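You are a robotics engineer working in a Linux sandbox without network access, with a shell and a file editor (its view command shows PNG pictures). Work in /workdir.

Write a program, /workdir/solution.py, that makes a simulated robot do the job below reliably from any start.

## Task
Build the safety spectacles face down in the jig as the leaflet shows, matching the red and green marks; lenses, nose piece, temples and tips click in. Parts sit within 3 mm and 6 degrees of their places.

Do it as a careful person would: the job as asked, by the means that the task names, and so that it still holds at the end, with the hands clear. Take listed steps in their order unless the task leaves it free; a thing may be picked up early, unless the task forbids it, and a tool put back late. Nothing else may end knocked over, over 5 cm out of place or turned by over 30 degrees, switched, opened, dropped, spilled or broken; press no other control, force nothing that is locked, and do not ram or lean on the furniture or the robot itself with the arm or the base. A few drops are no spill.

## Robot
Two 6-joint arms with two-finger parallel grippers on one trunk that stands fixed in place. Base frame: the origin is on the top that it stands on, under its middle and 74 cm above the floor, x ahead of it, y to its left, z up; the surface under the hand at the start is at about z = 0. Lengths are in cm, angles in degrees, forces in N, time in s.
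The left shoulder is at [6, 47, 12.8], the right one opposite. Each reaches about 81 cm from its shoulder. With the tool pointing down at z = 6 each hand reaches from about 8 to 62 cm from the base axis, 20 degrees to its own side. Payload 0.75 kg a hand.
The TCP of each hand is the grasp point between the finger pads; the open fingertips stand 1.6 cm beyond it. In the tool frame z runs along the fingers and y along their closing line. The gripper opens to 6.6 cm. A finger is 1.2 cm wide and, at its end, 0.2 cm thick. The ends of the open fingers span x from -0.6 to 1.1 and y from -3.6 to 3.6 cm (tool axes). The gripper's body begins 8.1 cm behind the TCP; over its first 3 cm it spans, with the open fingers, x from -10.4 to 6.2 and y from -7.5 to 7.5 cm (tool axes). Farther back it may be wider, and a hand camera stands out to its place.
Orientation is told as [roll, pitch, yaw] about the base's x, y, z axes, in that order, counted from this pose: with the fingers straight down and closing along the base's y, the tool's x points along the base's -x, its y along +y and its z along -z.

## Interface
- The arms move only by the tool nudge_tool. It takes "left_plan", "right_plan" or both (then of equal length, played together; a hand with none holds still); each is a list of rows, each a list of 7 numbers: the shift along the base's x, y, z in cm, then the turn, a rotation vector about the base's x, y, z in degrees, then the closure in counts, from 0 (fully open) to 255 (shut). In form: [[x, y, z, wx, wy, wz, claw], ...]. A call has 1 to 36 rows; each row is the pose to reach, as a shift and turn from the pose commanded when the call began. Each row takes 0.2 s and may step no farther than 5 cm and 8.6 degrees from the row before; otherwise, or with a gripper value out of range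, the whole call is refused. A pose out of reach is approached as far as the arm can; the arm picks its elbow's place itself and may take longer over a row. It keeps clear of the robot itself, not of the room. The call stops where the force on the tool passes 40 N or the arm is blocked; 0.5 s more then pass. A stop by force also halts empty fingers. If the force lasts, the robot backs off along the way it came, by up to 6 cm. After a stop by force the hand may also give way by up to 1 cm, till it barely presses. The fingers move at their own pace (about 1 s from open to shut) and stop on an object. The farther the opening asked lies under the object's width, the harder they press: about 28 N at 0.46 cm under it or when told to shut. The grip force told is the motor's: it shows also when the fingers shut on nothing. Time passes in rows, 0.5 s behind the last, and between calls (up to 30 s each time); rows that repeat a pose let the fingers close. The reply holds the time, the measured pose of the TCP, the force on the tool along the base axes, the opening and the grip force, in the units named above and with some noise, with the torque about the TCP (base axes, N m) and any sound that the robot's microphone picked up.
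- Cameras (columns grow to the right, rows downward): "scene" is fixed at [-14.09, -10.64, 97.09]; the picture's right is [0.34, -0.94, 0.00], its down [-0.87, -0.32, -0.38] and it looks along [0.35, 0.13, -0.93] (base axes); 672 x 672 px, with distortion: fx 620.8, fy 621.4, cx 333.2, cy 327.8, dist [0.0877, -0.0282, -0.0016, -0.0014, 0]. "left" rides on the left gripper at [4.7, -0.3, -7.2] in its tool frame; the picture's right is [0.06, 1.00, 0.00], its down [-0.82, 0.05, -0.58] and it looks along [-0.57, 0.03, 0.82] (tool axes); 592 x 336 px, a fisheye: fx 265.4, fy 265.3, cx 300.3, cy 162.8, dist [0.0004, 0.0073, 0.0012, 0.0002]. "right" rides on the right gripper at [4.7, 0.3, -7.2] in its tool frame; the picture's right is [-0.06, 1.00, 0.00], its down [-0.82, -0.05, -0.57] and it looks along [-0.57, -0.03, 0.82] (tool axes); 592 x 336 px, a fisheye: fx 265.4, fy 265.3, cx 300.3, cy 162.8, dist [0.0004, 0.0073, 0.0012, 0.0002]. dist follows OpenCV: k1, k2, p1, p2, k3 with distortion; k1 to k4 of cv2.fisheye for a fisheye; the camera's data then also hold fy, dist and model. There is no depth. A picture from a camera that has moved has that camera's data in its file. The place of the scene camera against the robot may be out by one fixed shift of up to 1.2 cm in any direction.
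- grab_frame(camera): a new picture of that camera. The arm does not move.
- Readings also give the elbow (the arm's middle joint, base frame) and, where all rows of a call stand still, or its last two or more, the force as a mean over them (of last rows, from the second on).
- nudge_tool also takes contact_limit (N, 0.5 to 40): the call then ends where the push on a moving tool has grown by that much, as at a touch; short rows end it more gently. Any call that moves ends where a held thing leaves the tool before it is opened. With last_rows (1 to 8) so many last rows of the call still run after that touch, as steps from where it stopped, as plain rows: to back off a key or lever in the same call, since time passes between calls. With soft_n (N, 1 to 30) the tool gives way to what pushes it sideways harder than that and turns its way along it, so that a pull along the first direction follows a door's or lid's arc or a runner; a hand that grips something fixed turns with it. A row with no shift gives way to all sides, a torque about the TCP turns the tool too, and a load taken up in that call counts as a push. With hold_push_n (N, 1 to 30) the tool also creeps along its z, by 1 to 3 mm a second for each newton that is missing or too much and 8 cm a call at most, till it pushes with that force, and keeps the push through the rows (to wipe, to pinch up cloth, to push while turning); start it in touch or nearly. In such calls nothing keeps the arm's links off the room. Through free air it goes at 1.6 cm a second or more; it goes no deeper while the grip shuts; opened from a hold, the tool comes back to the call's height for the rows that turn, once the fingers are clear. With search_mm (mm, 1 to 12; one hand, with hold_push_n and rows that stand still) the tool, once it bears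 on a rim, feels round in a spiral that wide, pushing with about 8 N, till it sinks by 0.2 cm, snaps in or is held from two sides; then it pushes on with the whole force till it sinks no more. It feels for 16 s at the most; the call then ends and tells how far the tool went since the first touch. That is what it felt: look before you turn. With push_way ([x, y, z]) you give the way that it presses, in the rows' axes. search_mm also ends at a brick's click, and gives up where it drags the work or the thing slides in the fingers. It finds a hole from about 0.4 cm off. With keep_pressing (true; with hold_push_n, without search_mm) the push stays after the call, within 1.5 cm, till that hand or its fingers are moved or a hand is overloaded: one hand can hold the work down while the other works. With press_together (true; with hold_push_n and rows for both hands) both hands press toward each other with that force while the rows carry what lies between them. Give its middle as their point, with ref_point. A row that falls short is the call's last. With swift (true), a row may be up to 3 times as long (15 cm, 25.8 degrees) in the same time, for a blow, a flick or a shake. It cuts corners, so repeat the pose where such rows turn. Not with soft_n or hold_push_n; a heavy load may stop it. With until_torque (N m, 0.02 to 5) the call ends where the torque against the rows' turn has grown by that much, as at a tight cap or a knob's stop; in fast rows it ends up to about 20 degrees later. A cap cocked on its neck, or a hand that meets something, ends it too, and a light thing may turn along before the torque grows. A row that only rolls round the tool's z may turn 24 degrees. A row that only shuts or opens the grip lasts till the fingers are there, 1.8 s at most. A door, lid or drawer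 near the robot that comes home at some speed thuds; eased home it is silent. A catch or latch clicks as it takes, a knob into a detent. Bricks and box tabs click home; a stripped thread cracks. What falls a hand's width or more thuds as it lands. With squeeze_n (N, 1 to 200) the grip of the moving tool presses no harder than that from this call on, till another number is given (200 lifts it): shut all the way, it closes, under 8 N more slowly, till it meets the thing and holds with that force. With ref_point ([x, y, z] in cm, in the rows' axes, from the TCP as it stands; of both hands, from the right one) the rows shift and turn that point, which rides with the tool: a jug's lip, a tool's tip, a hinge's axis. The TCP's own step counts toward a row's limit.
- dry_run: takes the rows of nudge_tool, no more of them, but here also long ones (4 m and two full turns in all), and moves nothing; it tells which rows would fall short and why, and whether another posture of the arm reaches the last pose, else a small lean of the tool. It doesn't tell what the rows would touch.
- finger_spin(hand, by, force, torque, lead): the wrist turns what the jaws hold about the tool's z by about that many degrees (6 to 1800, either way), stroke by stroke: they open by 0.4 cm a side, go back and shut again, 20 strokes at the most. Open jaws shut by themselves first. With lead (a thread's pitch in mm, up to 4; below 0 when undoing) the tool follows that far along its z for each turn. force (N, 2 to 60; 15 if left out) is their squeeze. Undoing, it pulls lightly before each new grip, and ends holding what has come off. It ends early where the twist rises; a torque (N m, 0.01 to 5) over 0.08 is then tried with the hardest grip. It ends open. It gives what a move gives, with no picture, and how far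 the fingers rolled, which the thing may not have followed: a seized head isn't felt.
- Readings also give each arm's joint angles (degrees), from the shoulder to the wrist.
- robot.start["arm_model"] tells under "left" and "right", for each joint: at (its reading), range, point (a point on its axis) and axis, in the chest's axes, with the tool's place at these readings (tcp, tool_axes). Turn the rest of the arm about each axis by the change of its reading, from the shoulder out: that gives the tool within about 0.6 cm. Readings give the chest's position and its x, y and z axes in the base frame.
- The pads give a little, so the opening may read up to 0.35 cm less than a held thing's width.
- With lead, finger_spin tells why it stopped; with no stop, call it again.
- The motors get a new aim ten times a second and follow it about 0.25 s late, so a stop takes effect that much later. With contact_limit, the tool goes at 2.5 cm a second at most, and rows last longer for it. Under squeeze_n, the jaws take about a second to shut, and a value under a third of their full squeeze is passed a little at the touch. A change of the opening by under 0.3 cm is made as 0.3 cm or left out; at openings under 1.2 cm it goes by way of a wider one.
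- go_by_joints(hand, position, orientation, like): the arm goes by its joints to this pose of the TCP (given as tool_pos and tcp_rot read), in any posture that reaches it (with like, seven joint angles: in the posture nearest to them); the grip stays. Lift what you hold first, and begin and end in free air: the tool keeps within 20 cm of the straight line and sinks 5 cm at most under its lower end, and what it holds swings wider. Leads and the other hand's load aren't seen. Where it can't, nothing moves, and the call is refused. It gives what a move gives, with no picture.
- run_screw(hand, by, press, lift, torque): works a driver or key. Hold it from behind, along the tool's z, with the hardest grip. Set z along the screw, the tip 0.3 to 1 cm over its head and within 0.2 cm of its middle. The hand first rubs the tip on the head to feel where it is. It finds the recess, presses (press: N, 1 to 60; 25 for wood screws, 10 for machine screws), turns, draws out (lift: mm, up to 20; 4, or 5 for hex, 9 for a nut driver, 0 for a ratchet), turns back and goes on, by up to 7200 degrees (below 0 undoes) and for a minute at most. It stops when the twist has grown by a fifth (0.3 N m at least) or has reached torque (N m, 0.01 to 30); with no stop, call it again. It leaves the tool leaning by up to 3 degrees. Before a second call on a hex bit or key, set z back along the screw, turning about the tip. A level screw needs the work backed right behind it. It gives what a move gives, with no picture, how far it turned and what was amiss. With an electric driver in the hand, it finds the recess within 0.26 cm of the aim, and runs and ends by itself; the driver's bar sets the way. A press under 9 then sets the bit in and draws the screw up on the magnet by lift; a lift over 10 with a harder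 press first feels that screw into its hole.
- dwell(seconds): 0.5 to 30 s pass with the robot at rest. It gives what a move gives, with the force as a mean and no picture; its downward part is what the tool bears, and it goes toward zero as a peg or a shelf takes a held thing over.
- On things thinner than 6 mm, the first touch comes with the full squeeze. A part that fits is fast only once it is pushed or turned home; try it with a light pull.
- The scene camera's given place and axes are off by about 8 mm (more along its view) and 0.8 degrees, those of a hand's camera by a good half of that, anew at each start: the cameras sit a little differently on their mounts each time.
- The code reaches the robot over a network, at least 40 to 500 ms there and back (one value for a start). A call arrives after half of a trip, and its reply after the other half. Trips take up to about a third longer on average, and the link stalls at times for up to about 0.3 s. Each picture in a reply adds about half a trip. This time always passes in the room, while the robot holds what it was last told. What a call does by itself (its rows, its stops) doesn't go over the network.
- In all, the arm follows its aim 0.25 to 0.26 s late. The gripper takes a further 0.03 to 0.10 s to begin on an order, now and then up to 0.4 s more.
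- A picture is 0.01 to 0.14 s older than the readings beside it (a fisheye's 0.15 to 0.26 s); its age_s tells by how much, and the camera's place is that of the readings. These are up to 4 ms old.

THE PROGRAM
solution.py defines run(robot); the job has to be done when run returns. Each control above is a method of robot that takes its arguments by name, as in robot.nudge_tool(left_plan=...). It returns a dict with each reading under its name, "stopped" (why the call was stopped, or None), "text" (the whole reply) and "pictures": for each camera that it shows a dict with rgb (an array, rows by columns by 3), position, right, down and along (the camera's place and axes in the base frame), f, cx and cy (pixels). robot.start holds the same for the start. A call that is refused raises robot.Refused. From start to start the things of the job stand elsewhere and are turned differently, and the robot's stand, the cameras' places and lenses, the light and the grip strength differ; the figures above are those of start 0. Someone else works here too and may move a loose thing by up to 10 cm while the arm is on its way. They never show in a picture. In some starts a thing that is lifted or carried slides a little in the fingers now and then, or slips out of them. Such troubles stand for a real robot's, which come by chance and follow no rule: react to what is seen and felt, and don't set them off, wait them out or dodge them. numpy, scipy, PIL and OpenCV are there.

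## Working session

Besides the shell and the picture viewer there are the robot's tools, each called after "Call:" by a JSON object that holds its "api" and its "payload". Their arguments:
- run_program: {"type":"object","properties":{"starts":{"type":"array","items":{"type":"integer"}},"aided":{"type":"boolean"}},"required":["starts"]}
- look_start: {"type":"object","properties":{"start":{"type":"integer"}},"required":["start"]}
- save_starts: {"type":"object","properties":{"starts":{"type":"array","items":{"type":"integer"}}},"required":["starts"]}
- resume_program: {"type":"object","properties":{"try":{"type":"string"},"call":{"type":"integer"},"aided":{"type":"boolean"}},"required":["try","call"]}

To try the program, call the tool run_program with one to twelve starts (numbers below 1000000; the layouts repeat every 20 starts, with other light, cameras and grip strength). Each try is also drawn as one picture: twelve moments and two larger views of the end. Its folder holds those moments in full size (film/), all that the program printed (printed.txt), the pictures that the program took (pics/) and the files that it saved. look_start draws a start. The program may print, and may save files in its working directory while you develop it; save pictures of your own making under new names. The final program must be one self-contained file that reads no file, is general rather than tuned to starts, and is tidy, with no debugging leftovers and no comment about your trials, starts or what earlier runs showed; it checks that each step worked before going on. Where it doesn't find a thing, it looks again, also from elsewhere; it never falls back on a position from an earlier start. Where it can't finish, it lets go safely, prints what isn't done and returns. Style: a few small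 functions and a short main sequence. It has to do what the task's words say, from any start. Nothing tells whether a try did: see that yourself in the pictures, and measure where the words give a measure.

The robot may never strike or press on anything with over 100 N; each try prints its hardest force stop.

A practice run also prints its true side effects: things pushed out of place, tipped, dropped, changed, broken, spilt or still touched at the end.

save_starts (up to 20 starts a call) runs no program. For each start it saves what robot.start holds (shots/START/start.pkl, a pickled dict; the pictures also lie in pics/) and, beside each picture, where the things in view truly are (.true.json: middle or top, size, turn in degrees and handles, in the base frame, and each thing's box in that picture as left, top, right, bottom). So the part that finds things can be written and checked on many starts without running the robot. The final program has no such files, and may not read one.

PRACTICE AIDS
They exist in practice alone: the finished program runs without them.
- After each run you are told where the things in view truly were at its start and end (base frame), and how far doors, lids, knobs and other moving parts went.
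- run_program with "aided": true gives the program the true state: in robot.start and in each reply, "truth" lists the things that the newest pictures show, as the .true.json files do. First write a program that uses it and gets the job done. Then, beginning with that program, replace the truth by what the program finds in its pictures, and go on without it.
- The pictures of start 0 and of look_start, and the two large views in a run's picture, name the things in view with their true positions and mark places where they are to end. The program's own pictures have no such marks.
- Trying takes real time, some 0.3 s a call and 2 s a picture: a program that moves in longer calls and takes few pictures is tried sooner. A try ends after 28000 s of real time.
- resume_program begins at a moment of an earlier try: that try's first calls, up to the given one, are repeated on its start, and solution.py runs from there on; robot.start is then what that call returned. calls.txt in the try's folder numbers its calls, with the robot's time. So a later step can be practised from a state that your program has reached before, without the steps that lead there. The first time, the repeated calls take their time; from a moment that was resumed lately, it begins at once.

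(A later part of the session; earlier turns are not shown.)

```bash
cd /workdir; cat src/7_cell.py
```

```text
# ---------------------------------------------------------------- the cell

# A pinch closes along the y of its frame, the fingertips `depth` beyond its origin. It serves best at `pitch`; with none, it
# only serves to lay the part down elsewhere.
Pinch = namedtuple('Pinch', 'origin turn width depth cost pitch', defaults=[None])
# A part's outline usually has about that `area`; on a table it rests at one of its `rolls`. At `mouth` over its seat it first
# meets what takes it. If it has `play`, it drops into place from that far aside and from under `low`; if not, it is held
# till it clicks.
Kind = namedtuple('Kind', 'material area rolls mouth play low pinches')
ALONG_X, ALONG_Y, ALONG_Z = (0, 0, 90), (0, 0, 0), (90, 0, 0)
FRAME = Kind('blue', 18, (0,), .6, .25, .85, (
    Pinch((BRIDGE_X, 0, .3), ALONG_X, 1.26, .1, 0, -12), *(Pinch((0, 3.3 * s, .3), ALONG_X, 4.8, .1, 4, -12) for s in (1, -1))))
LENS = Kind('amber', 15, (0,), .25, .2, 1.1, (
    Pinch((0, 0, .3), ALONG_X, 3.89, .05, 0, -15), *(Pinch((0, 0, .3), (0, 0, yaw), 5., .05, 5) for yaw in (-40, 0, 40))))
NOSE = Kind('grey', 4, (0,), .52, 0, 0, (
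    Pinch((.15, 0, .5), ALONG_Y, 1.52, .2, 0, -10), Pinch((.1, 0, .19), ALONG_Z, 1.42, .35, 2),
    *(Pinch((.2, .22 * s, .22), (45 * s, 0, 0), 1.72, .3, 2) for s in (1, -1)),
    *(Pinch((-.91, .85 * s, .4), ALONG_X, 2.97, .35, 6) for s in (1, -1))))
TEMPLE = Kind('blue', 5, (90, -90), .82, 0, 0, (
    Pinch((0, 0, 3.6), ALONG_Y, .39, .6, 0, -35), Pinch((0, 0, 3.4), ALONG_X, .88, .35, 1, -40),
    Pinch((0, 0, 4.8), ALONG_X, .88, .35, 3, -40), Pinch((0, 0, 7.5), ALONG_X, .72, .35, 9, -40)))
SHIELD = Kind('clear', 8, (90, -90), 10.45, .4, 7.5, (
    Pinch((-1.38, 0, .85), ALONG_X, 4.02, .35, 0, -40), Pinch((0, 0, 1.2), ALONG_Y, .78, .4, 4, -35),
    Pinch((-1.25, 0, 1.8), ALONG_Z, 3.6, .35, 4)))
TIP = Kind('orange', 4, (90, -90), 1.66, 0, 0, (
    Pinch((0, 0, 1.2), ALONG_X, 1.01, .35, 0, -50), Pinch((0, 0, 1.2), ALONG_Y, .61, .5, 4, -50),
    Pinch((-1.11, 0, 3.78), (-40, 0, 90), .98, .35, 4)))


class Part(Body):
    """A part of the spectacles, which belongs at `place` on `home`. Its shape is None while it has to be found."""

    def __init__(self, world, name, kind, model, home, place):
        super().__init__(world, name, np.eye(4))
        self.kind, self.model, self.home, self.place = kind, model, home, place
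        self.colour, self.radius = name.split()[0], norm(np.ptp(model.wire, axis=0)) / 2
        self.clicked, self.rolls = False, kind.rolls
        self.tries = self.misses = self.jams = 0  # in all, of the fingers, and in the seat

    def seat(self, offset=(0, 0, 0)):
        return self.home.T @ pose(np.add(self.place, offset))

    def height(self):
        return (inv(self.seat()) @ self.T)[2, 3]

    def mouth(self):
        """How high over its seat the held part first meets what takes it; with a lens, the fingers may do so before."""
        if self.kind is not LENS:
            return self.kind.mouth
        return max(self.kind.mouth, .4 - apply(inv(self.T) @ self.base.T, Bulk(self.base.jaws(0)).wire)[:, 2].min())

    def near_seat(self, aside, above, turn):
        way = gap(inv(self.seat()) @ self.T, np.eye(4))
        return bool(self.shape) and norm(way[:2]) < aside and abs(way[2]) < above and norm(way[3:]) < turn

    def supports(self):
        """The parts that it is built on."""
        return [*self.home.supports(), self.home] if isinstance(self.home, Part) else []

    def seen(self):
        return (self.match or 0) > (.35 if self.kind is SHIELD else .5)

    def done(self):
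        if self.kind is FRAME or self.kind is SHIELD:
            return not isinstance(self.base, Hand) and self.near_seat(*((.25, .17, 2.5) if self.kind is FRAME else (.3, .3, 9)))
        return self.clicked


class Cell:
    """The robot's two hands, the bench and the parts, these in the order in which they go in."""

    def __init__(self, robot):
        self.robot, self.world, self.parts = robot, World(robot.start), []
        world = self.world
        self.hands = [Hand(robot, world, side) for side in ('left', 'right')]
        self.overhead = Body(world, 'scene camera', View(robot.start['pictures']['scene']).T)
        world.loosen(self.overhead, (.7, .7, 1.3), .6)
        Body(world, 'stand', np.eye(4), stand_shape()).tracked = False
        self.bench = Body(world, 'bench', pose((26, 0, 0)), bench_shape())
        world.loosen(self.bench, (6, 9, .1), (.05, .05, 1))
        self.leaflet = Body(world, 'leaflet', np.eye(4))
        frame = self.frame = self.add('frame', FRAME, frame_shape(), self.bench, (0, 0, 3.01),
                                      (-3.5, 25.02, 2.4), (.4, .3, .03), (.5, .5, 2))
        for colour, side in SIDES.items():
            self.add(colour + ' lens', LENS, lens_shape(colour), frame, (0, RIM_Y * side, .29), (6, 25.02 + 5 * side, 2.6))
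        self.add('nose piece', NOSE, nose_shape(), frame, (BRIDGE_X, 0, .59), (-3, -30.02, 1.43))
        temples = {side: self.add(colour + ' temple', TEMPLE, temple_shape(colour), frame, (SOCKET_X, SOCKET_Y * side, .28),
                                  (4.97, -20.02 + 2.5 * side, .6), .03, (.5, 1, 1)) for colour, side in reversed(SIDES.items())}
        for colour, side in reversed(SIDES.items()):
            self.add(colour + ' side shield', SHIELD, shield_shape(), temples[side], (0, 0, .8),
                     (-2.5, -20.02 + 2.5 * side, 1.43), .02, (.5, .5, 2))
        for colour, side in SIDES.items():
            self.add(colour + ' side ear tip', TIP, tip_shape(), temples[side], (0, 0, 9.59),
                     (5.03, -30.02 - 2.5 * side, 1.43), .03, (1, 3, 2))

    def add(self, name, kind, model, home, place, holder, *play):
        """A part is first looked for at its holder in the tray; where that leaves it little play, by its edges."""
        part = self.world.put(Part(self.world, name, kind, model, home, place), self.bench, self.bench.T @ pose(holder))
        if play:
            part.shape = model
            self.world.loosen(part, *play)
        self.parts.append(part)
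        return part

    def settle(self):
        """Finds the bench and the leaflet from above, then lets each hand find itself against the bench."""
        world, leaflet, pictures = self.world, self.leaflet, self.robot.start['pictures']
        world.fit(View(pictures['scene']), self.overhead, [self.bench])
        for hand in self.hands:
            world.fit(View(pictures[hand.side]), hand.camera, [hand])
        world.put(leaflet, self.bench, self.bench.T @ pose((16, -6, 0))).shape = leaflet_shape()
        view, known = self.survey(), world.remember()
        world.loosen(leaflet, (3, 6, .2), (.3, 1, 12))
        world.fit(view, self.overhead, [leaflet])
        found = leaflet.T
        world.recall(known)
        leaflet.T, leaflet.tracked = found, False
        for hand in reversed(self.hands):
            self.face(self.use(hand), apply(self.bench.T, (0, hand.shoulder[1] / 3, 2)), 26, 0, [])
            hand.look()

    def survey(self):
        """A picture from the scene camera with the hands out of the way."""
        for hand in self.hands:
            self.park(hand)
        view = View(self.robot.grab_frame(camera='scene')['pictures']['scene'])
        self.world.fit(view, self.overhead, [self.bench])
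        return view

    def nudged(self):
        """Admits that the frame may have shifted between its pins."""
        self.world.loosen(self.frame, (.04, .04, .005), (.03, .05, .3))

    def level(self):
        """A frame that is between the pins lies flat on the jig."""
        world, frame = self.world, self.frame
        x, y, *_, yaw = gap(frame.T, frame.seat())
        world.move(frame, pose((x, y, 0)) @ frame.seat() @ pose(turn=(0, 0, yaw)) @ inv(frame.T))
        for part in world.riders(frame):
            world.loosen(world.put(part, part.base, part.T), .02, .1 if part is frame else 1)
        self.nudged()

    def park(self, hand):
        if not hand.parked:
            side = np.sign(hand.shoulder[1])
            hand.travel(hold((27, 44 * side, 24), (0, 0, -20 * side)), 2)
            hand.parked = True

    def use(self, hand):
        """Clears the bench for this hand."""
        for other in self.hands:
            if other is not hand:
                self.park(other)
        return hand

    def face(self, hand, target, distance, tilt, earlier):
        """Brings the hand's camera to see a point, across the lines of sight from the earlier places; False if it cannot."""
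        eye, lines = (inv(hand.T) @ hand.camera.T)[:3, 3], [(place - target) / norm(place - target) for place in earlier]
        obstacles, bulk, choices = self.world.obstacles(hand), hand.bulk(FULL_WIDTH), []
        for yaw, pitch, far in product(range(0, 360, 20), range(-45, 16, 15), (distance, distance + 4, distance + 8)):
            T = pose(target, (0, pitch, yaw)) @ DOWN @ pose(-eye - far * np.array([-.37, 0, .93]))
            angles, sight = hand.posture(T, .5), (apply(T, eye) - target) / far
            if angles is not None and all(norm(sight - line) > .5 for line in lines) and (room := obstacles.room(bulk, T, 2.5)) > 1.8:
                hidden = 1.5 - obstacles.distance(target + np.linspace(2.5, far, 30)[:, None] * sight, 1.5)
                alike = sum((sight[:2] @ line[:2]) ** 2 for line in lines)
                choices.append((norm(angles - hand.angles) / 2 + abs(pitch - tilt) / 30 + far / 5 + hidden + 8 * alike - room, T))
        if choices:
            hand.travel(min(choices, key=lambda choice: choice[0])[1], 1.2)
            if hand.width < FULL_WIDTH - .5:
                hand.grip(FULL_WIDTH)
        return bool(choices)

    def helpers(self, hand, target):
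        """The other hand, if it can watch this one's work from the side."""
        return [other for other in self.hands if other is not hand and self.face(other, target, 17, -30, [hand.camera.T[:3, 3]])]

    def sighting(self, part, target, distance, earlier=()):
        """What the nearer hand sees of a part at a point, first from above, then from the side; None if it cannot look."""
        hand = self.use(min(self.hands, key=lambda h: norm(h.shoulder - target) + 6 * h.parked))
        if self.face(hand, target, distance, -30 * bool(earlier), [sighting.eye[:3, 3] for sighting in earlier]):
            return Sighting(self.world, hand.look(), hand.camera, part)

    def leads(self, part):
        """Places where a lost part may be: where it was, and what the scene camera and the hands show of its colour."""
        last = np.append(part.T[:2, 3], np.clip(part.T[2, 3], 1, 3))
        if part.kind is not NOSE or part.base is not self.bench:
            yield last
        yield from Sighting(self.world, self.survey(), self.overhead, part).places(last, 100)[:3]
        stations = [np.array((x, y, 1.)) for x in (9, 25, 40) for y in (-38, -14, 10, 34)]
        for station in sorted(stations, key=lambda station: norm(station - last)):
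            if sighting := self.sighting(part, station, 28):
                yield from sighting.places(station, 16)[:2]

    def examine(self, part, place):
        """Looks at a place from three or four sides; if the part is made out there, it is known from then on."""
        sightings = []
        while len(sightings) < 4 and (sighting := self.sighting(part, place, 11 + 2.2 * part.radius, sightings)):
            sightings.append(sighting)
            near = sighting.places(place, 6 + part.radius)
            if len(sightings) < 3 and not near:
                return False
            place = near[0] if len(sightings) == 1 else place
            if len(sightings) > 2 and self.make_out(part, sightings, place):
                return True
        return len(sightings) == 2 and self.make_out(part, sightings, place)

    def make_out(self, part, sightings, place):
        """Of the poses in which the part's outline fits, takes the one in which its edges do so best, if any."""
        now = self.world.remember()
        trials = [(share / 2 + match, memory) for T, share in recognise(part, sightings, place, self.world.random)
                  for match, memory in [self.trial(part, T, sightings, place)] if match > .5]
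        self.world.recall(max(trials, key=lambda trial: trial[0], default=(0, now))[1])
        return bool(trials)

    def trial(self, part, T, sightings, place):
        """Lays the part on the edges in one sighting after another; tells how well that went, and the world as it then is."""
        world, matches = self.world, []
        for sighting in sightings:
            world.recall(sighting.memory)
            world.move(part, T @ inv(part.T))
            world.put(part, self.bench, T).shape = part.model
            world.loosen(part, (.12, .12, .1), 3, pose_from_axes(place, sighting.eye[:3, :3].T))
            world.fit(sighting.view, sighting.camera, [part])
            T, matches = part.T, matches + [part.match or 0]
        if part.kind is TEMPLE and abs(T[2, 1]) > .85:  # it lies on its flat side, which its edges hardly tell
            world.move(part, T @ pose(turn=(0, 0, -np.degrees(np.arctan(T[2, 0] / T[2, 1])))) @ inv(T))
        sunk = -world.obstacles(part, self.leaflet).distance(apply(part.T, part.model.wire), 0)
        world.move(part, pose((0, 0, sunk)))
        world.loosen(part, .1, 2)
        twin = {sighting.dot(part) for sighting in sightings} - {None} == {False}  # the other lens, upside down
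        return np.mean(matches) - max(0, sunk - .3) - twin, world.remember()

    def find(self, part):
        expect(any(self.examine(part, place) for place in self.leads(part)), 'it is nowhere to be seen')
```

```bash
cd /workdir; cat src/8_skills.py
```

```text
# ---------------------------------------------------------------- choosing grips

# T is the tool's pose on the part. The grip lasts down to `slide` over the seat; if that is None, it does not get there.
Grip = namedtuple('Grip', 'cost hand T pinch opening slide')
TRIES = 8
LIFT = 3.5
DETOUR = 35  # what it costs to lay a part down and take it anew
ASIDE = [(0, 0), (0, 0), (0, .07), (0, -.07), (-.08, 0), (.08, 0), (0, .13), (0, -.13),
         (-.1, -.1), (.1, .1), (-.1, .1), (.1, -.1)]  # from the seat, try by try
YIELD = .055  # how far an arm gives way outward as it comes to bear on the frame


def laid(T, roll, slant):
    """The turn nearest to that roll in which a part, held by this grip, leaves the hand no more slanted than that."""
    along = (pose(turn=(roll, 0, 0)) @ T)[:3, 2]
    axis, tilt = np.cross(-along, (0, 0, 1)), np.radians(max(0, lean(-along) - slant))
    return screw((0, 0, 0, *axis / (norm(axis) + 1e-9) * tilt)) @ pose(turn=(roll, 0, 0)), tilt


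def pinches(cell, part):
    """The pinches on a part and on what has clicked into it, each with its frame on the part."""
    for rider in cell.world.riders(part):
        if rider is part or rider.clicked:
            yield from ((pinch, inv(part.T) @ rider.T @ pose(pinch.origin, pinch.turn)) for pinch in rider.kind.pinches)


def grips(cell, part):
    """All the grips that a hand reaches, each with its cost."""
    for (pinch, origin), flip, pitch in product(pinches(cell, part), (0, 180), range(-180, 180, 5)):
        T = origin @ hold((0, 0, 0), (0, pitch, flip)) @ pose((0, 0, pinch.depth))
        pick, slant = part.T @ T, lean(-(part.T @ T)[:3, 2])
        for hand in cell.hands if slant < 62 else ():
            cost = pinch.cost + max(0, slant - 45) / 5 + hand.strain(pick, backed(pick), raised(pick, LIFT))
            if cost == np.inf:
                continue
            costs = {slide: 1.5 * slide + abs(pitch - pinch.pitch) / 8 + hand.strain(*seat_poses(part, T, slide))
                     for slide in ((2.5, 6.5) if part.kind is SHIELD else (.25,)) if pinch.pitch and abs(pitch) < 66}
            costs[None] = DETOUR + 14 * min(laid(T, roll, 45)[1] for roll in part.rolls) + slant / 20
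            for slide, (shallow, margin) in product(costs, ((0, 1.4), (0, .7), (.15, .7), (.3, .7), (.45, .7), (.6, .7))):
                if costs[slide] < np.inf and shallow < pinch.depth + .3:
                    yield Grip(cost + costs[slide] + 6 * shallow - margin, hand, T @ pose((0, 0, -shallow)), pinch,
                               pinch.width + margin, slide)


def seat_poses(part, T, slide):
    low = part.seat((0, 0, slide)) @ T
    return low, backed(low), part.seat((0, 0, part.kind.mouth + 2.5)) @ T


def cheapest_grip(cell, part):
    others = cell.world.obstacles(part, *cell.hands)
    own = Bulk([(rider.shape, inv(part.T) @ rider.T) for rider in cell.world.riders(part) if rider.shape])
    for grip in sorted(grips(cell, part), key=lambda grip: grip.cost):
        hand, pick, seat = grip.hand, part.T @ grip.T, seat_poses(part, grip.T, grip.slide) if grip.slide else ()
        if (all(hand.clears(others, T, grip.opening) for T in (pick, backed(pick)))
                and all(hand.clears(others, T, grip.opening, 1.1) for T in seat)
                and hand.clears(own, grip.T, grip.pinch.width + .3)):
            return grip
    return Grip(np.inf, *[None] * 5)


def choose_grip(cell, part):
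    grip = cheapest_grip(cell, part)
    if grip.slide or part.kind is not TEMPLE:
        return grip
    part.T = part.T @ pose(turn=(0, 0, 180))  # a temple is the same either way round
    return cheapest_grip(cell, part)


def grip_if(cell, part, moved, T):
    """The best grip on a part, were that other part, or itself, at pose T."""
    moved.T, T = T, moved.T
    grip, moved.T = choose_grip(cell, part), T
    return grip


def next_part(cell):
    """The first part that is not in yet; of a pair, the one that has failed less or leaves the better grips for both."""
    def cost(first, second):
        return choose_grip(cell, first).cost + grip_if(cell, second, first, first.seat()).cost

    def turn(part):
        return part.base not in cell.hands, [p.kind for p in cell.parts].index(part.kind), part.tries // 4

    waiting = sorted((part for part in cell.parts if not part.done()), key=turn)
    pair = [part for part in waiting if turn(part) == turn(waiting[0]) and part.shape and part.base is cell.bench]
    if len(pair) == 2 and cost(*pair[::-1]) < cost(*pair) - 1:
        return pair[1]
    return waiting[0] if waiting else None


# ---------------------------------------------------------------- handling parts

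def confirm(hand, part):
    """Looks whether the part still lies where it is thought to."""
    hand.look(part)
    if not part.seen():
        part.shape = None
        raise Trouble('it is not where it was')


def holds(hand, part):
    return part.base is hand and hand.width > part.grip.pinch.width / 2 - .05


def take(cell, part):
    grip = part.grip = choose_grip(cell, part)
    if not grip.hand:
        part.shape = None
        raise Trouble('there is no room to grip it')
    hand = cell.use(grip.hand)
    hand.grip(grip.opening)
    hand.travel(backed(part.T @ grip.T))
    confirm(hand, part)
    expect(not part.done(), 'it is in its seat after all')
    hand.go(backed(part.T @ grip.T, .4), .25)
    confirm(hand, part)
    hand.go(part.T @ grip.T @ pose((0, 0, .12 * part.misses)), .09, tries=14)
    hand.grip(0)
    if not (-.55 if grip.slide else -.8) < hand.width - grip.pinch.width < .3:
        hand.grip(grip.opening)
        hand.withdraw()
        cell.world.loosen(part, .3, 4)
        part.misses += 1
        raise Trouble('the fingers missed it')
    part.base, part.misses = hand, 0
    aside = apply(inv(hand.T) @ part.T @ grip.T, PAD)[1]
    cell.world.move(part, pose(-aside * hand.T[:3, 1]))
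    cell.world.loosen(part, (.08, .04, .08), (2, 3, 2), hand.T @ pose(PAD))
    hand.lift(LIFT)
    check_load(cell, part)


def check_load(cell, part, helpers=()):
    hand = part.base
    expect(holds(hand, part), 'it slipped out of the fingers')
    cell.world.loosen(part, (.02, .005, .02), (.2, 1, .2), hand.T @ pose(PAD))
    for onlooker in (hand, *helpers):
        onlooker.look(*part.supports())


def carried(part, offset):
    """The tool's pose that brings the part that far from its seat."""
    return part.seat(offset) @ inv(part.T) @ part.base.T


def reaches_seat(cell, part):
    """Whether the hand can bring the part to its seat as it has come to lie in the fingers."""
    hand, slide, obstacles = part.base, part.grip.slide, cell.world.obstacles(*cell.hands)
    return slide and all(hand.posture(T) is not None and obstacles.room(hand.housing, T) > 0
                         for T in seat_poses(part, inv(part.T) @ hand.T, slide))


def hover(cell, part, aside, helpers):
    """Brings the part just over the mouth of its seat, from above, so that the joints' slack is taken up."""
    hand, mouth = part.base, part.mouth()
    hand.go(carried(part, (*aside, mouth + 2.5)), .3)
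    check_load(cell, part, helpers)
    expect(reaches_seat(cell, part), 'it has turned in the fingers')
    hand.step(carried(part, (*aside, mouth + 2.1)))
    hand.sink(part, part.seat((*aside, mouth + 1.5)), .25, 10)
    if norm(gap(part.seat(), part.T)[3:]) > .7:
        hand.step(carried(part, (*aside, min(part.height() - .2, mouth + 1.3))))
    hand.sink(part, part.seat((*aside, mouth + .9)), .25, 10)
    check_load(cell, part, helpers)
    hand.sink(part, part.seat((*aside, mouth + .25)), .2, 10, care=8)
    hand.lead = np.zeros(3)


def lay(hand, part, aside):
    """Lowers the frame till it touches, and a lens till it nearly does."""
    hand.sink(part, part.seat((*aside, part.mouth() + .15 if part.kind is LENS else 0)), .12, 3, give=.25)


def thread(hand, part, aside):
    """Slides a shield down its temple."""
    if engage(hand, part, aside):
        hand.sink(part, part.seat((*aside, part.grip.slide)), .55, 4)


def plug(hand, part, aside):
    """Pushes a part in till it clicks. Feeling round may turn it in the fingers or bend a temple, so that comes last."""
    if not engage(hand, part, aside) and part.jams and part.kind is not TIP:
        hand.relax()
        hand.feel()
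    if part.near_seat(.35, part.kind.mouth - .17, 10):
        hand.sink(part, part.seat((*aside, -.5)), .25, 28, give=6)


def engage(hand, part, aside):
    """Lowers a part lightly into the mouth of its seat; False if it stays on the edge."""
    hand.sink(part, part.seat((*aside, part.kind.mouth - .35)), .13, 5, give=1)
    return hand.world.clicked or part.height() < part.kind.mouth - .17


def back_out(cell, part):
    hand = part.base
    hand.lift(max(1, part.kind.mouth + 2.5 - part.height()))
    cell.world.loosen(part, (.05, .01, .05), (.5, 2, .5), hand.T @ pose(PAD))


def insert(cell, part):
    """Tries the part in its seat, each time a little farther from where that is seen to be, and lets it go there."""
    hand, mouth = part.base, part.kind.mouth
    enter = {FRAME: lay, LENS: lay, SHIELD: thread}.get(part.kind, plug)
    cell.use(hand).travel(carried(part, (0, 0, mouth + 2.7)))
    helpers = cell.helpers(hand, part.seat((0, 0, mouth + .5))[:3, 3])
    inward = (hand.shoulder - part.T[:3, 3])[:2]
    for aside in np.multiply(ASIDE, 1 + part.jams % 3 / 2) + YIELD * inward / norm(inward) * (part.kind in (NOSE, TEMPLE)):
        hover(cell, part, aside, helpers)
        enter(hand, part, aside)
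        hand.relax()
        if part is not cell.frame:
            cell.nudged()
        if part.kind.play and not cell.world.clicked:
            check_load(cell, part, helpers)
        if cell.world.clicked or part.near_seat(part.kind.play, part.kind.low, 7):
            return leave(cell, part, helpers)
        back_out(cell, part)
    part.jams += 1
    raise Trouble('it does not go in')


def let_go(part, base):
    hand, part.base = part.base, base
    hand.grip(part.grip.opening)
    hand.withdraw()


def leave(cell, part, helpers):
    """Lets go of a part in or over its seat, and looks where it has come to rest."""
    hand = part.base
    let_go(part, part.home)
    cell.world.move(part, part.seat() @ inv(part.T))
    for rider in cell.world.riders(part):
        cell.world.loosen(cell.world.put(rider, rider.base, rider.T), .03, 1)
    if not cell.world.clicked:
        cell.world.loosen(part, (.08, .08, .1), 1)
    inspect(cell, part, (hand, *helpers))


def inspect(cell, part, onlookers):
    """Looks at a part at its seat. Unless it has clicked it must show well there, if need be from more sides, or counts as lost."""
    clicked, eyes, proof = cell.world.clicked, [], 0
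    for k, hand in enumerate([*onlookers, onlookers[0], onlookers[0]]):
        if k >= len(onlookers) and (clicked or proof > .35 or not cell.face(cell.use(hand), part.T[:3, 3], 15, -30, eyes)):
            break
        hand.look(*part.supports(), *[part] * (not clicked))
        eyes.append(hand.camera.T[:3, 3])
        proof += max(0, (part.match or 0) - .35)
    if not (clicked or proof > .35):
        part.shape = None


def press(cell, lens):
    """Pushes a lens home with the shut fingertips, drawing it to the middle of its rim as they bear on it."""
    hand = lens.grip.hand
    touch = raised(lens.grip.T, .25)
    spot = pose((lens.T - lens.seat())[:3, 3]) @ lens.seat() @ touch
    cell.use(hand).grip(0)
    hand.travel(raised(spot, 2), .3)
    hand.step(raised(spot, 1.4))
    hand.sink(hand, raised(spot, .3), .25, 10)
    hand.lead = np.zeros(3)
    hand.sink(hand, raised(spot, -.8), .2, 3)
    hand.sink(hand, raised(lens.seat() @ touch, -.8), .3, 25, give=6, care=5)
    hand.relax()
    hand.lift(3)
    if cell.world.clicked:
        cell.world.put(lens, lens.home, lens.seat())
    cell.world.loosen(lens, *((.03, 1) if cell.world.clicked else (.2, 3)))
    cell.nudged()
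    inspect(cell, lens, [hand])


def resting_places(cell, part):
    """Free places on the table where the hand can lay its part, in random order: cost, the tool's pose, the part's at rest."""
    hand, grip, random = part.base, inv(part.T) @ part.base.T, cell.world.random
    obstacles, bulk = cell.world.obstacles(hand), hand.bulk(part.grip.opening)
    for x, y, yaw, slant in random.uniform((9, -48, 0, 25), (48, 48, 360, 70), (20000, 4)):
        spot, roll = pose((x, y, 0), (0, 0, yaw)), random.choice(part.rolls)
        turn, tilt = laid(grip, roll, slant)
        rest, tilted = (raised(spot @ T, -apply(T, part.model.wire)[:, 2].min()) for T in (pose(turn=(roll, 0, 0)), turn))
        tool, around = tilted @ grip, apply(rest, part.model.wire) * (1, 1, 0) + (0, 0, 3)
        cost = hand.strain(tool, raised(tool, 3)) + 25 * tilt + norm(rest[:3, 3] - cell.bench.T[:3, 3]) / 15
        if (cost < np.inf and obstacles.distance(around, 3) > 2.8 and hand.clears(obstacles, raised(tool, .4), part.grip.opening)
                and obstacles.room(bulk, raised(tool, 2.5), 3) > 2):
            yield cost, tool, rest


def best_place(cell, part):
    """The tool's pose that lays the part where it is best taken up again; if no place serves, it is to be turned over next."""
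    choices = []
    for cost, tool, rest in sorted(islice(resting_places(cell, part), 200), key=lambda place: place[0])[:100]:
        if sum(direct for _, direct, _, _ in choices) < 5:
            again = grip_if(cell, part, part, rest)
            choices.append((cost + again.cost, bool(again.slide), rest, tool))
    expect(choices, 'there is no free place to lay it down')
    _, direct, rest, tool = min(choices, key=lambda choice: choice[0])
    if not direct:
        part.rolls = [-90 * round(rest[2, 1])]
    return tool


def set_down(cell, part):
    hand, goal = part.base, best_place(cell, part)
    hand.travel(raised(goal, 2.5))
    hand.look()
    hand.step(raised(goal, 1.5))
    hand.sink(hand, raised(goal, .6), .3, 10)
    hand.lead = np.zeros(3)
    hand.sink(hand, raised(goal, -1), .2, 4.5, give=.5)
    hand.relax()
    let_go(part, None)
    part.shape = None


def mount(cell, part):
    """Brings one part from wherever it is into its seat, or at least into a better position for that."""
    cell.world.clicked = False
    if not part.shape:
        cell.find(part)
    if part.base in cell.hands or not (part.done() or part.kind is LENS and part.near_seat(.2, .25, 5)):
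        if part.base not in cell.hands:
            take(cell, part)
        if not reaches_seat(cell, part):
            return set_down(cell, part)
        insert(cell, part)
    if part.kind is LENS and not cell.world.clicked and part.near_seat(.8, .6, 10):
        press(cell, part)
    part.clicked = cell.world.clicked
    expect(part.done(), 'it is not in its seat')
    if part is cell.frame:
        cell.level()


def recover(cell, part):
    """After a trouble the hand gets clear of the seat; what has left it lies there or has to be found again."""
    hand = part.base
    if hand in cell.hands:
        hand.grip(0)
        at_seat = part.near_seat(.6, part.kind.mouth + .5, 15)
        if cell.world.clicked or at_seat and not holds(hand, part):
            leave(cell, part, ())
        elif at_seat:
            back_out(cell, part)
        elif not holds(hand, part):
            part.base = part.shape = None
            hand.lift(3)
    part.clicked = cell.world.clicked


def attempt(cell, step, thing):
    """Runs a step; True unless it met with trouble."""
    try:
        step(cell, thing)
        return True
    except (Trouble, cell.robot.Refused) as trouble:
        print(f'{thing.name}: {trouble}')
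        return False


def run(robot):
    cell = Cell(robot)
    cell.settle()
    while (part := next_part(cell)) and part.tries < TRIES:
        part.tries += 1
        if not attempt(cell, mount, part):
            attempt(cell, recover, part)
    if part and part.base in cell.hands:
        attempt(cell, set_down, part)
    for hand in cell.hands:
        attempt(cell, Cell.park, hand)
    missing = [part.name for part in cell.parts if not part.done()]
    print('Not done: ' + ', '.join(missing) if missing else 'The spectacles are built.')
```

```bash
cd /workdir; cat src/4_world.py
```

```text
# ---------------------------------------------------------------- where things are

class Body:
    """Something with a pose T; its error is a twist in the base frame, held at `slot` in the world's state."""

    def __init__(self, world, name, T, shape=None):
        self.name, self.T, self.shape = name, T, shape
        self.slot = slice(len(world.cov), len(world.cov) + 6)
        self.base = None  # what it rides on
        self.tracked = True  # whether pictures are searched for its edges
        self.match = None  # the share of its edges that the last picture bore out
        world.cov = np.pad(world.cov, (0, 6))
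        world.bodies.append(self)

    def correct(self, twist):
        self.T = screw(twist) @ self.T

    def solids(self):
        return [(self.shape, self.T)] if self.shape else []


class World:
    def __init__(self, reading):
        self.reading, self.bodies, self.cov = reading, [], np.zeros((0, 0))
        self.random = np.random.default_rng(0)
        self.clicked = False  # whether a click has been heard since work on the present part began

    def riders(self, body):
        """The body and all that moves with it."""
        return [body] + [r for b in self.bodies if b.base is body for r in self.riders(b)]

    def put(self, body, base, T):
        """Starts the body anew at pose T, as well known as its base."""
        body.base, body.T = base, T
        self.cov[body.slot] = self.cov[base.slot]
        self.cov[:, body.slot] = self.cov[:, base.slot]
        return body

    def loosen(self, body, shift, turn, about=None):
        """Admits that the body may have moved by about so much (cm, degrees) in the frame `about`, or its own."""
        spread = np.r_[np.broadcast_to(shift, 3), np.radians(np.broadcast_to(turn, 3))]
        effect = np.zeros((len(self.cov), 6))
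        for rider in self.riders(body):
            effect[rider.slot] = adjoint(body.T if about is None else about) * spread
        self.cov += effect @ effect.T

    def move(self, body, step, cause=None, effect=None):
        """Moves the body and its riders; `effect` tells how the error of `cause` shows in that step."""
        change = np.eye(len(self.cov))
        for rider in self.riders(body):
            rider.T = step @ rider.T
            change[rider.slot, rider.slot] = adjoint(step)
            if cause:
                change[rider.slot, cause.slot] = effect
        self.cov = change @ self.cov @ change.T

    def scene(self):
        return [solid for body in self.bodies for solid in body.solids()]

    def obstacles(self, *but):
        apart = [rider for body in but for rider in self.riders(body)]
        return Bulk([solid for body in self.bodies if body not in apart for solid in body.solids()])

    def sight(self, view, camera, body):
        """The body's visible edge samples, with how they move in the picture with the state; None if too few."""
        parts = [(apply(T, edges[0]), *edges[1:]) for shape, T in body.solids()
                 for edges in [view.edges(shape, T, self.scene(), camera.T)]]
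        if sum(len(p[0]) for p in parts) < 8:
            return None
        points, across, change, weight = map(np.concatenate, zip(*parts))
        to_camera = inv(camera.T)
        pixels = view.project(apply(to_camera, points))
        pull = np.array([((view.project(apply(to_camera, points + d)) - pixels) * across).sum(1)
                         for d in np.eye(3) * 1e-4]).T * 1e4
        slope = np.zeros((len(points), len(self.cov)))
        slope[:, body.slot] = np.c_[pull, np.cross(points, pull)]
        slope[:, camera.slot] -= slope[:, body.slot]
        return points, pixels, across, change, weight, slope

    def spread(self, slope):
        """How many pixels the less certain samples may be off."""
        return np.percentile(np.einsum('ni,ni->n', slope @ self.cov, slope), 80) ** .5

    def posterior(self, slope, weight):
        return np.linalg.solve(np.eye(len(self.cov)) + self.cov @ (slope.T * weight) @ slope, self.cov)

    def correct(self, errors):
        for body in self.bodies:
            body.correct(errors[body.slot])

    def search(self, view, camera, body):
        """Draws poses for a body whose place in the picture is too uncertain to follow its edges, and heeds the best."""
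        points, pixels, across, change, weight, slope = self.sight(view, camera, body)
        few = self.random.permutation(len(points))[:150]
        pick = np.eye(len(self.cov))[body.slot] - np.eye(len(self.cov))[camera.slot]
        prior = pick @ self.cov @ pick.T
        middle, blur = points.mean(0), np.clip(self.spread(slope) / 4, 2, 8)
        twists = self.random.multivariate_normal(np.zeros(6), prior * 1.5, 4000, check_valid='ignore')
        for _ in range(4):
            turns = Rotation.from_rotvec(twists[:, 3:]).as_matrix()
            moved = (points[few] - middle) @ turns.transpose(0, 2, 1) + (
                middle + twists[:, :3] + np.cross(twists[:, 3:], middle))[:, None]
            score = view.contrast(view.project(apply(inv(camera.T), moved)), across[few], change[few], blur)
            best = twists[np.argsort(-score)[:25]]
            scatter = .3 * np.cov(best.T) + prior * (blur / self.spread(slope) / 2) ** 2
            twists = np.repeat(best, 40, 0) + self.random.multivariate_normal(np.zeros(6), scatter, 1000, check_valid='ignore')
            blur = max(2, blur * .65)
        weight = np.full(len(points), 2 / len(points))
        self.cov = self.posterior(slope, weight)
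        self.correct(self.cov @ (slope.T * weight) @ slope[:, body.slot] @ best[0])

    def fit(self, view, camera, bodies):
        """Corrects all poses by how the edges of these bodies lie in the picture."""
        for body in bodies:
            body.match = None
        for body in bodies:
            sight = self.sight(view, camera, body)
            if sight and self.spread(sight[-1]) > 5:
                self.search(view, camera, body)
        total, reach = np.zeros(len(self.cov)), {}
        for narrowing in (1, .6, .3, 0):
            rows = []
            for body in bodies:
                if sight := self.sight(view, camera, body):
                    _, pixels, across, change, weight, slope = sight
                    wide = max(2, narrowing * reach.setdefault(body, np.clip(2 + 2.5 * self.spread(slope), 3, 12)))
                    miss, clear = view.locate(pixels, across, change, wide)
                    body.match = np.average((abs(miss) < 1) & (clear > 0), weights=weight)
                    belief = 1 if narrowing else np.clip((body.match - .4) / .3, 0, 1)
                    rows.append((slope, miss, weight * clear * belief, np.full(len(miss), wide / 4)))
            if not rows:
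                return
            slope, miss, weight, scale = map(np.concatenate, zip(*rows))
            step = np.zeros(len(total))
            for softening in (3, 1.5, 1):
                trust = weight / (1 + ((miss - slope @ step) / scale / softening) ** 2)
                cov = self.posterior(slope, trust)
                step = cov @ (slope.T * trust) @ (miss + slope @ total) - total
            self.correct(step)
            total += step
        self.cov = (cov + cov.T) / 2

    def remember(self):
        return self.cov.copy(), [dict(vars(body)) for body in self.bodies]

    def recall(self, memory):
        self.cov = memory[0].copy()
        for body, state in zip(self.bodies, memory[1]):
            vars(body).update(state)

    def observe(self, view, camera, bodies, doubts):
        """Fits the picture. Where a body in doubt is not borne out, it tries again with that body loosened."""
        before = self.remember()
        self.fit(view, camera, bodies)
        for body, looseness in doubts:
            if body.match is not None and body.match < .72:
                first, match = self.remember(), body.match
                self.recall(before)
                self.loosen(body, *looseness)
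                loosened = self.remember()
                self.fit(view, camera, bodies)
                if (body.match or 0) > max(.65, match + .15):
                    before = loosened
                else:
                    self.recall(first)
```

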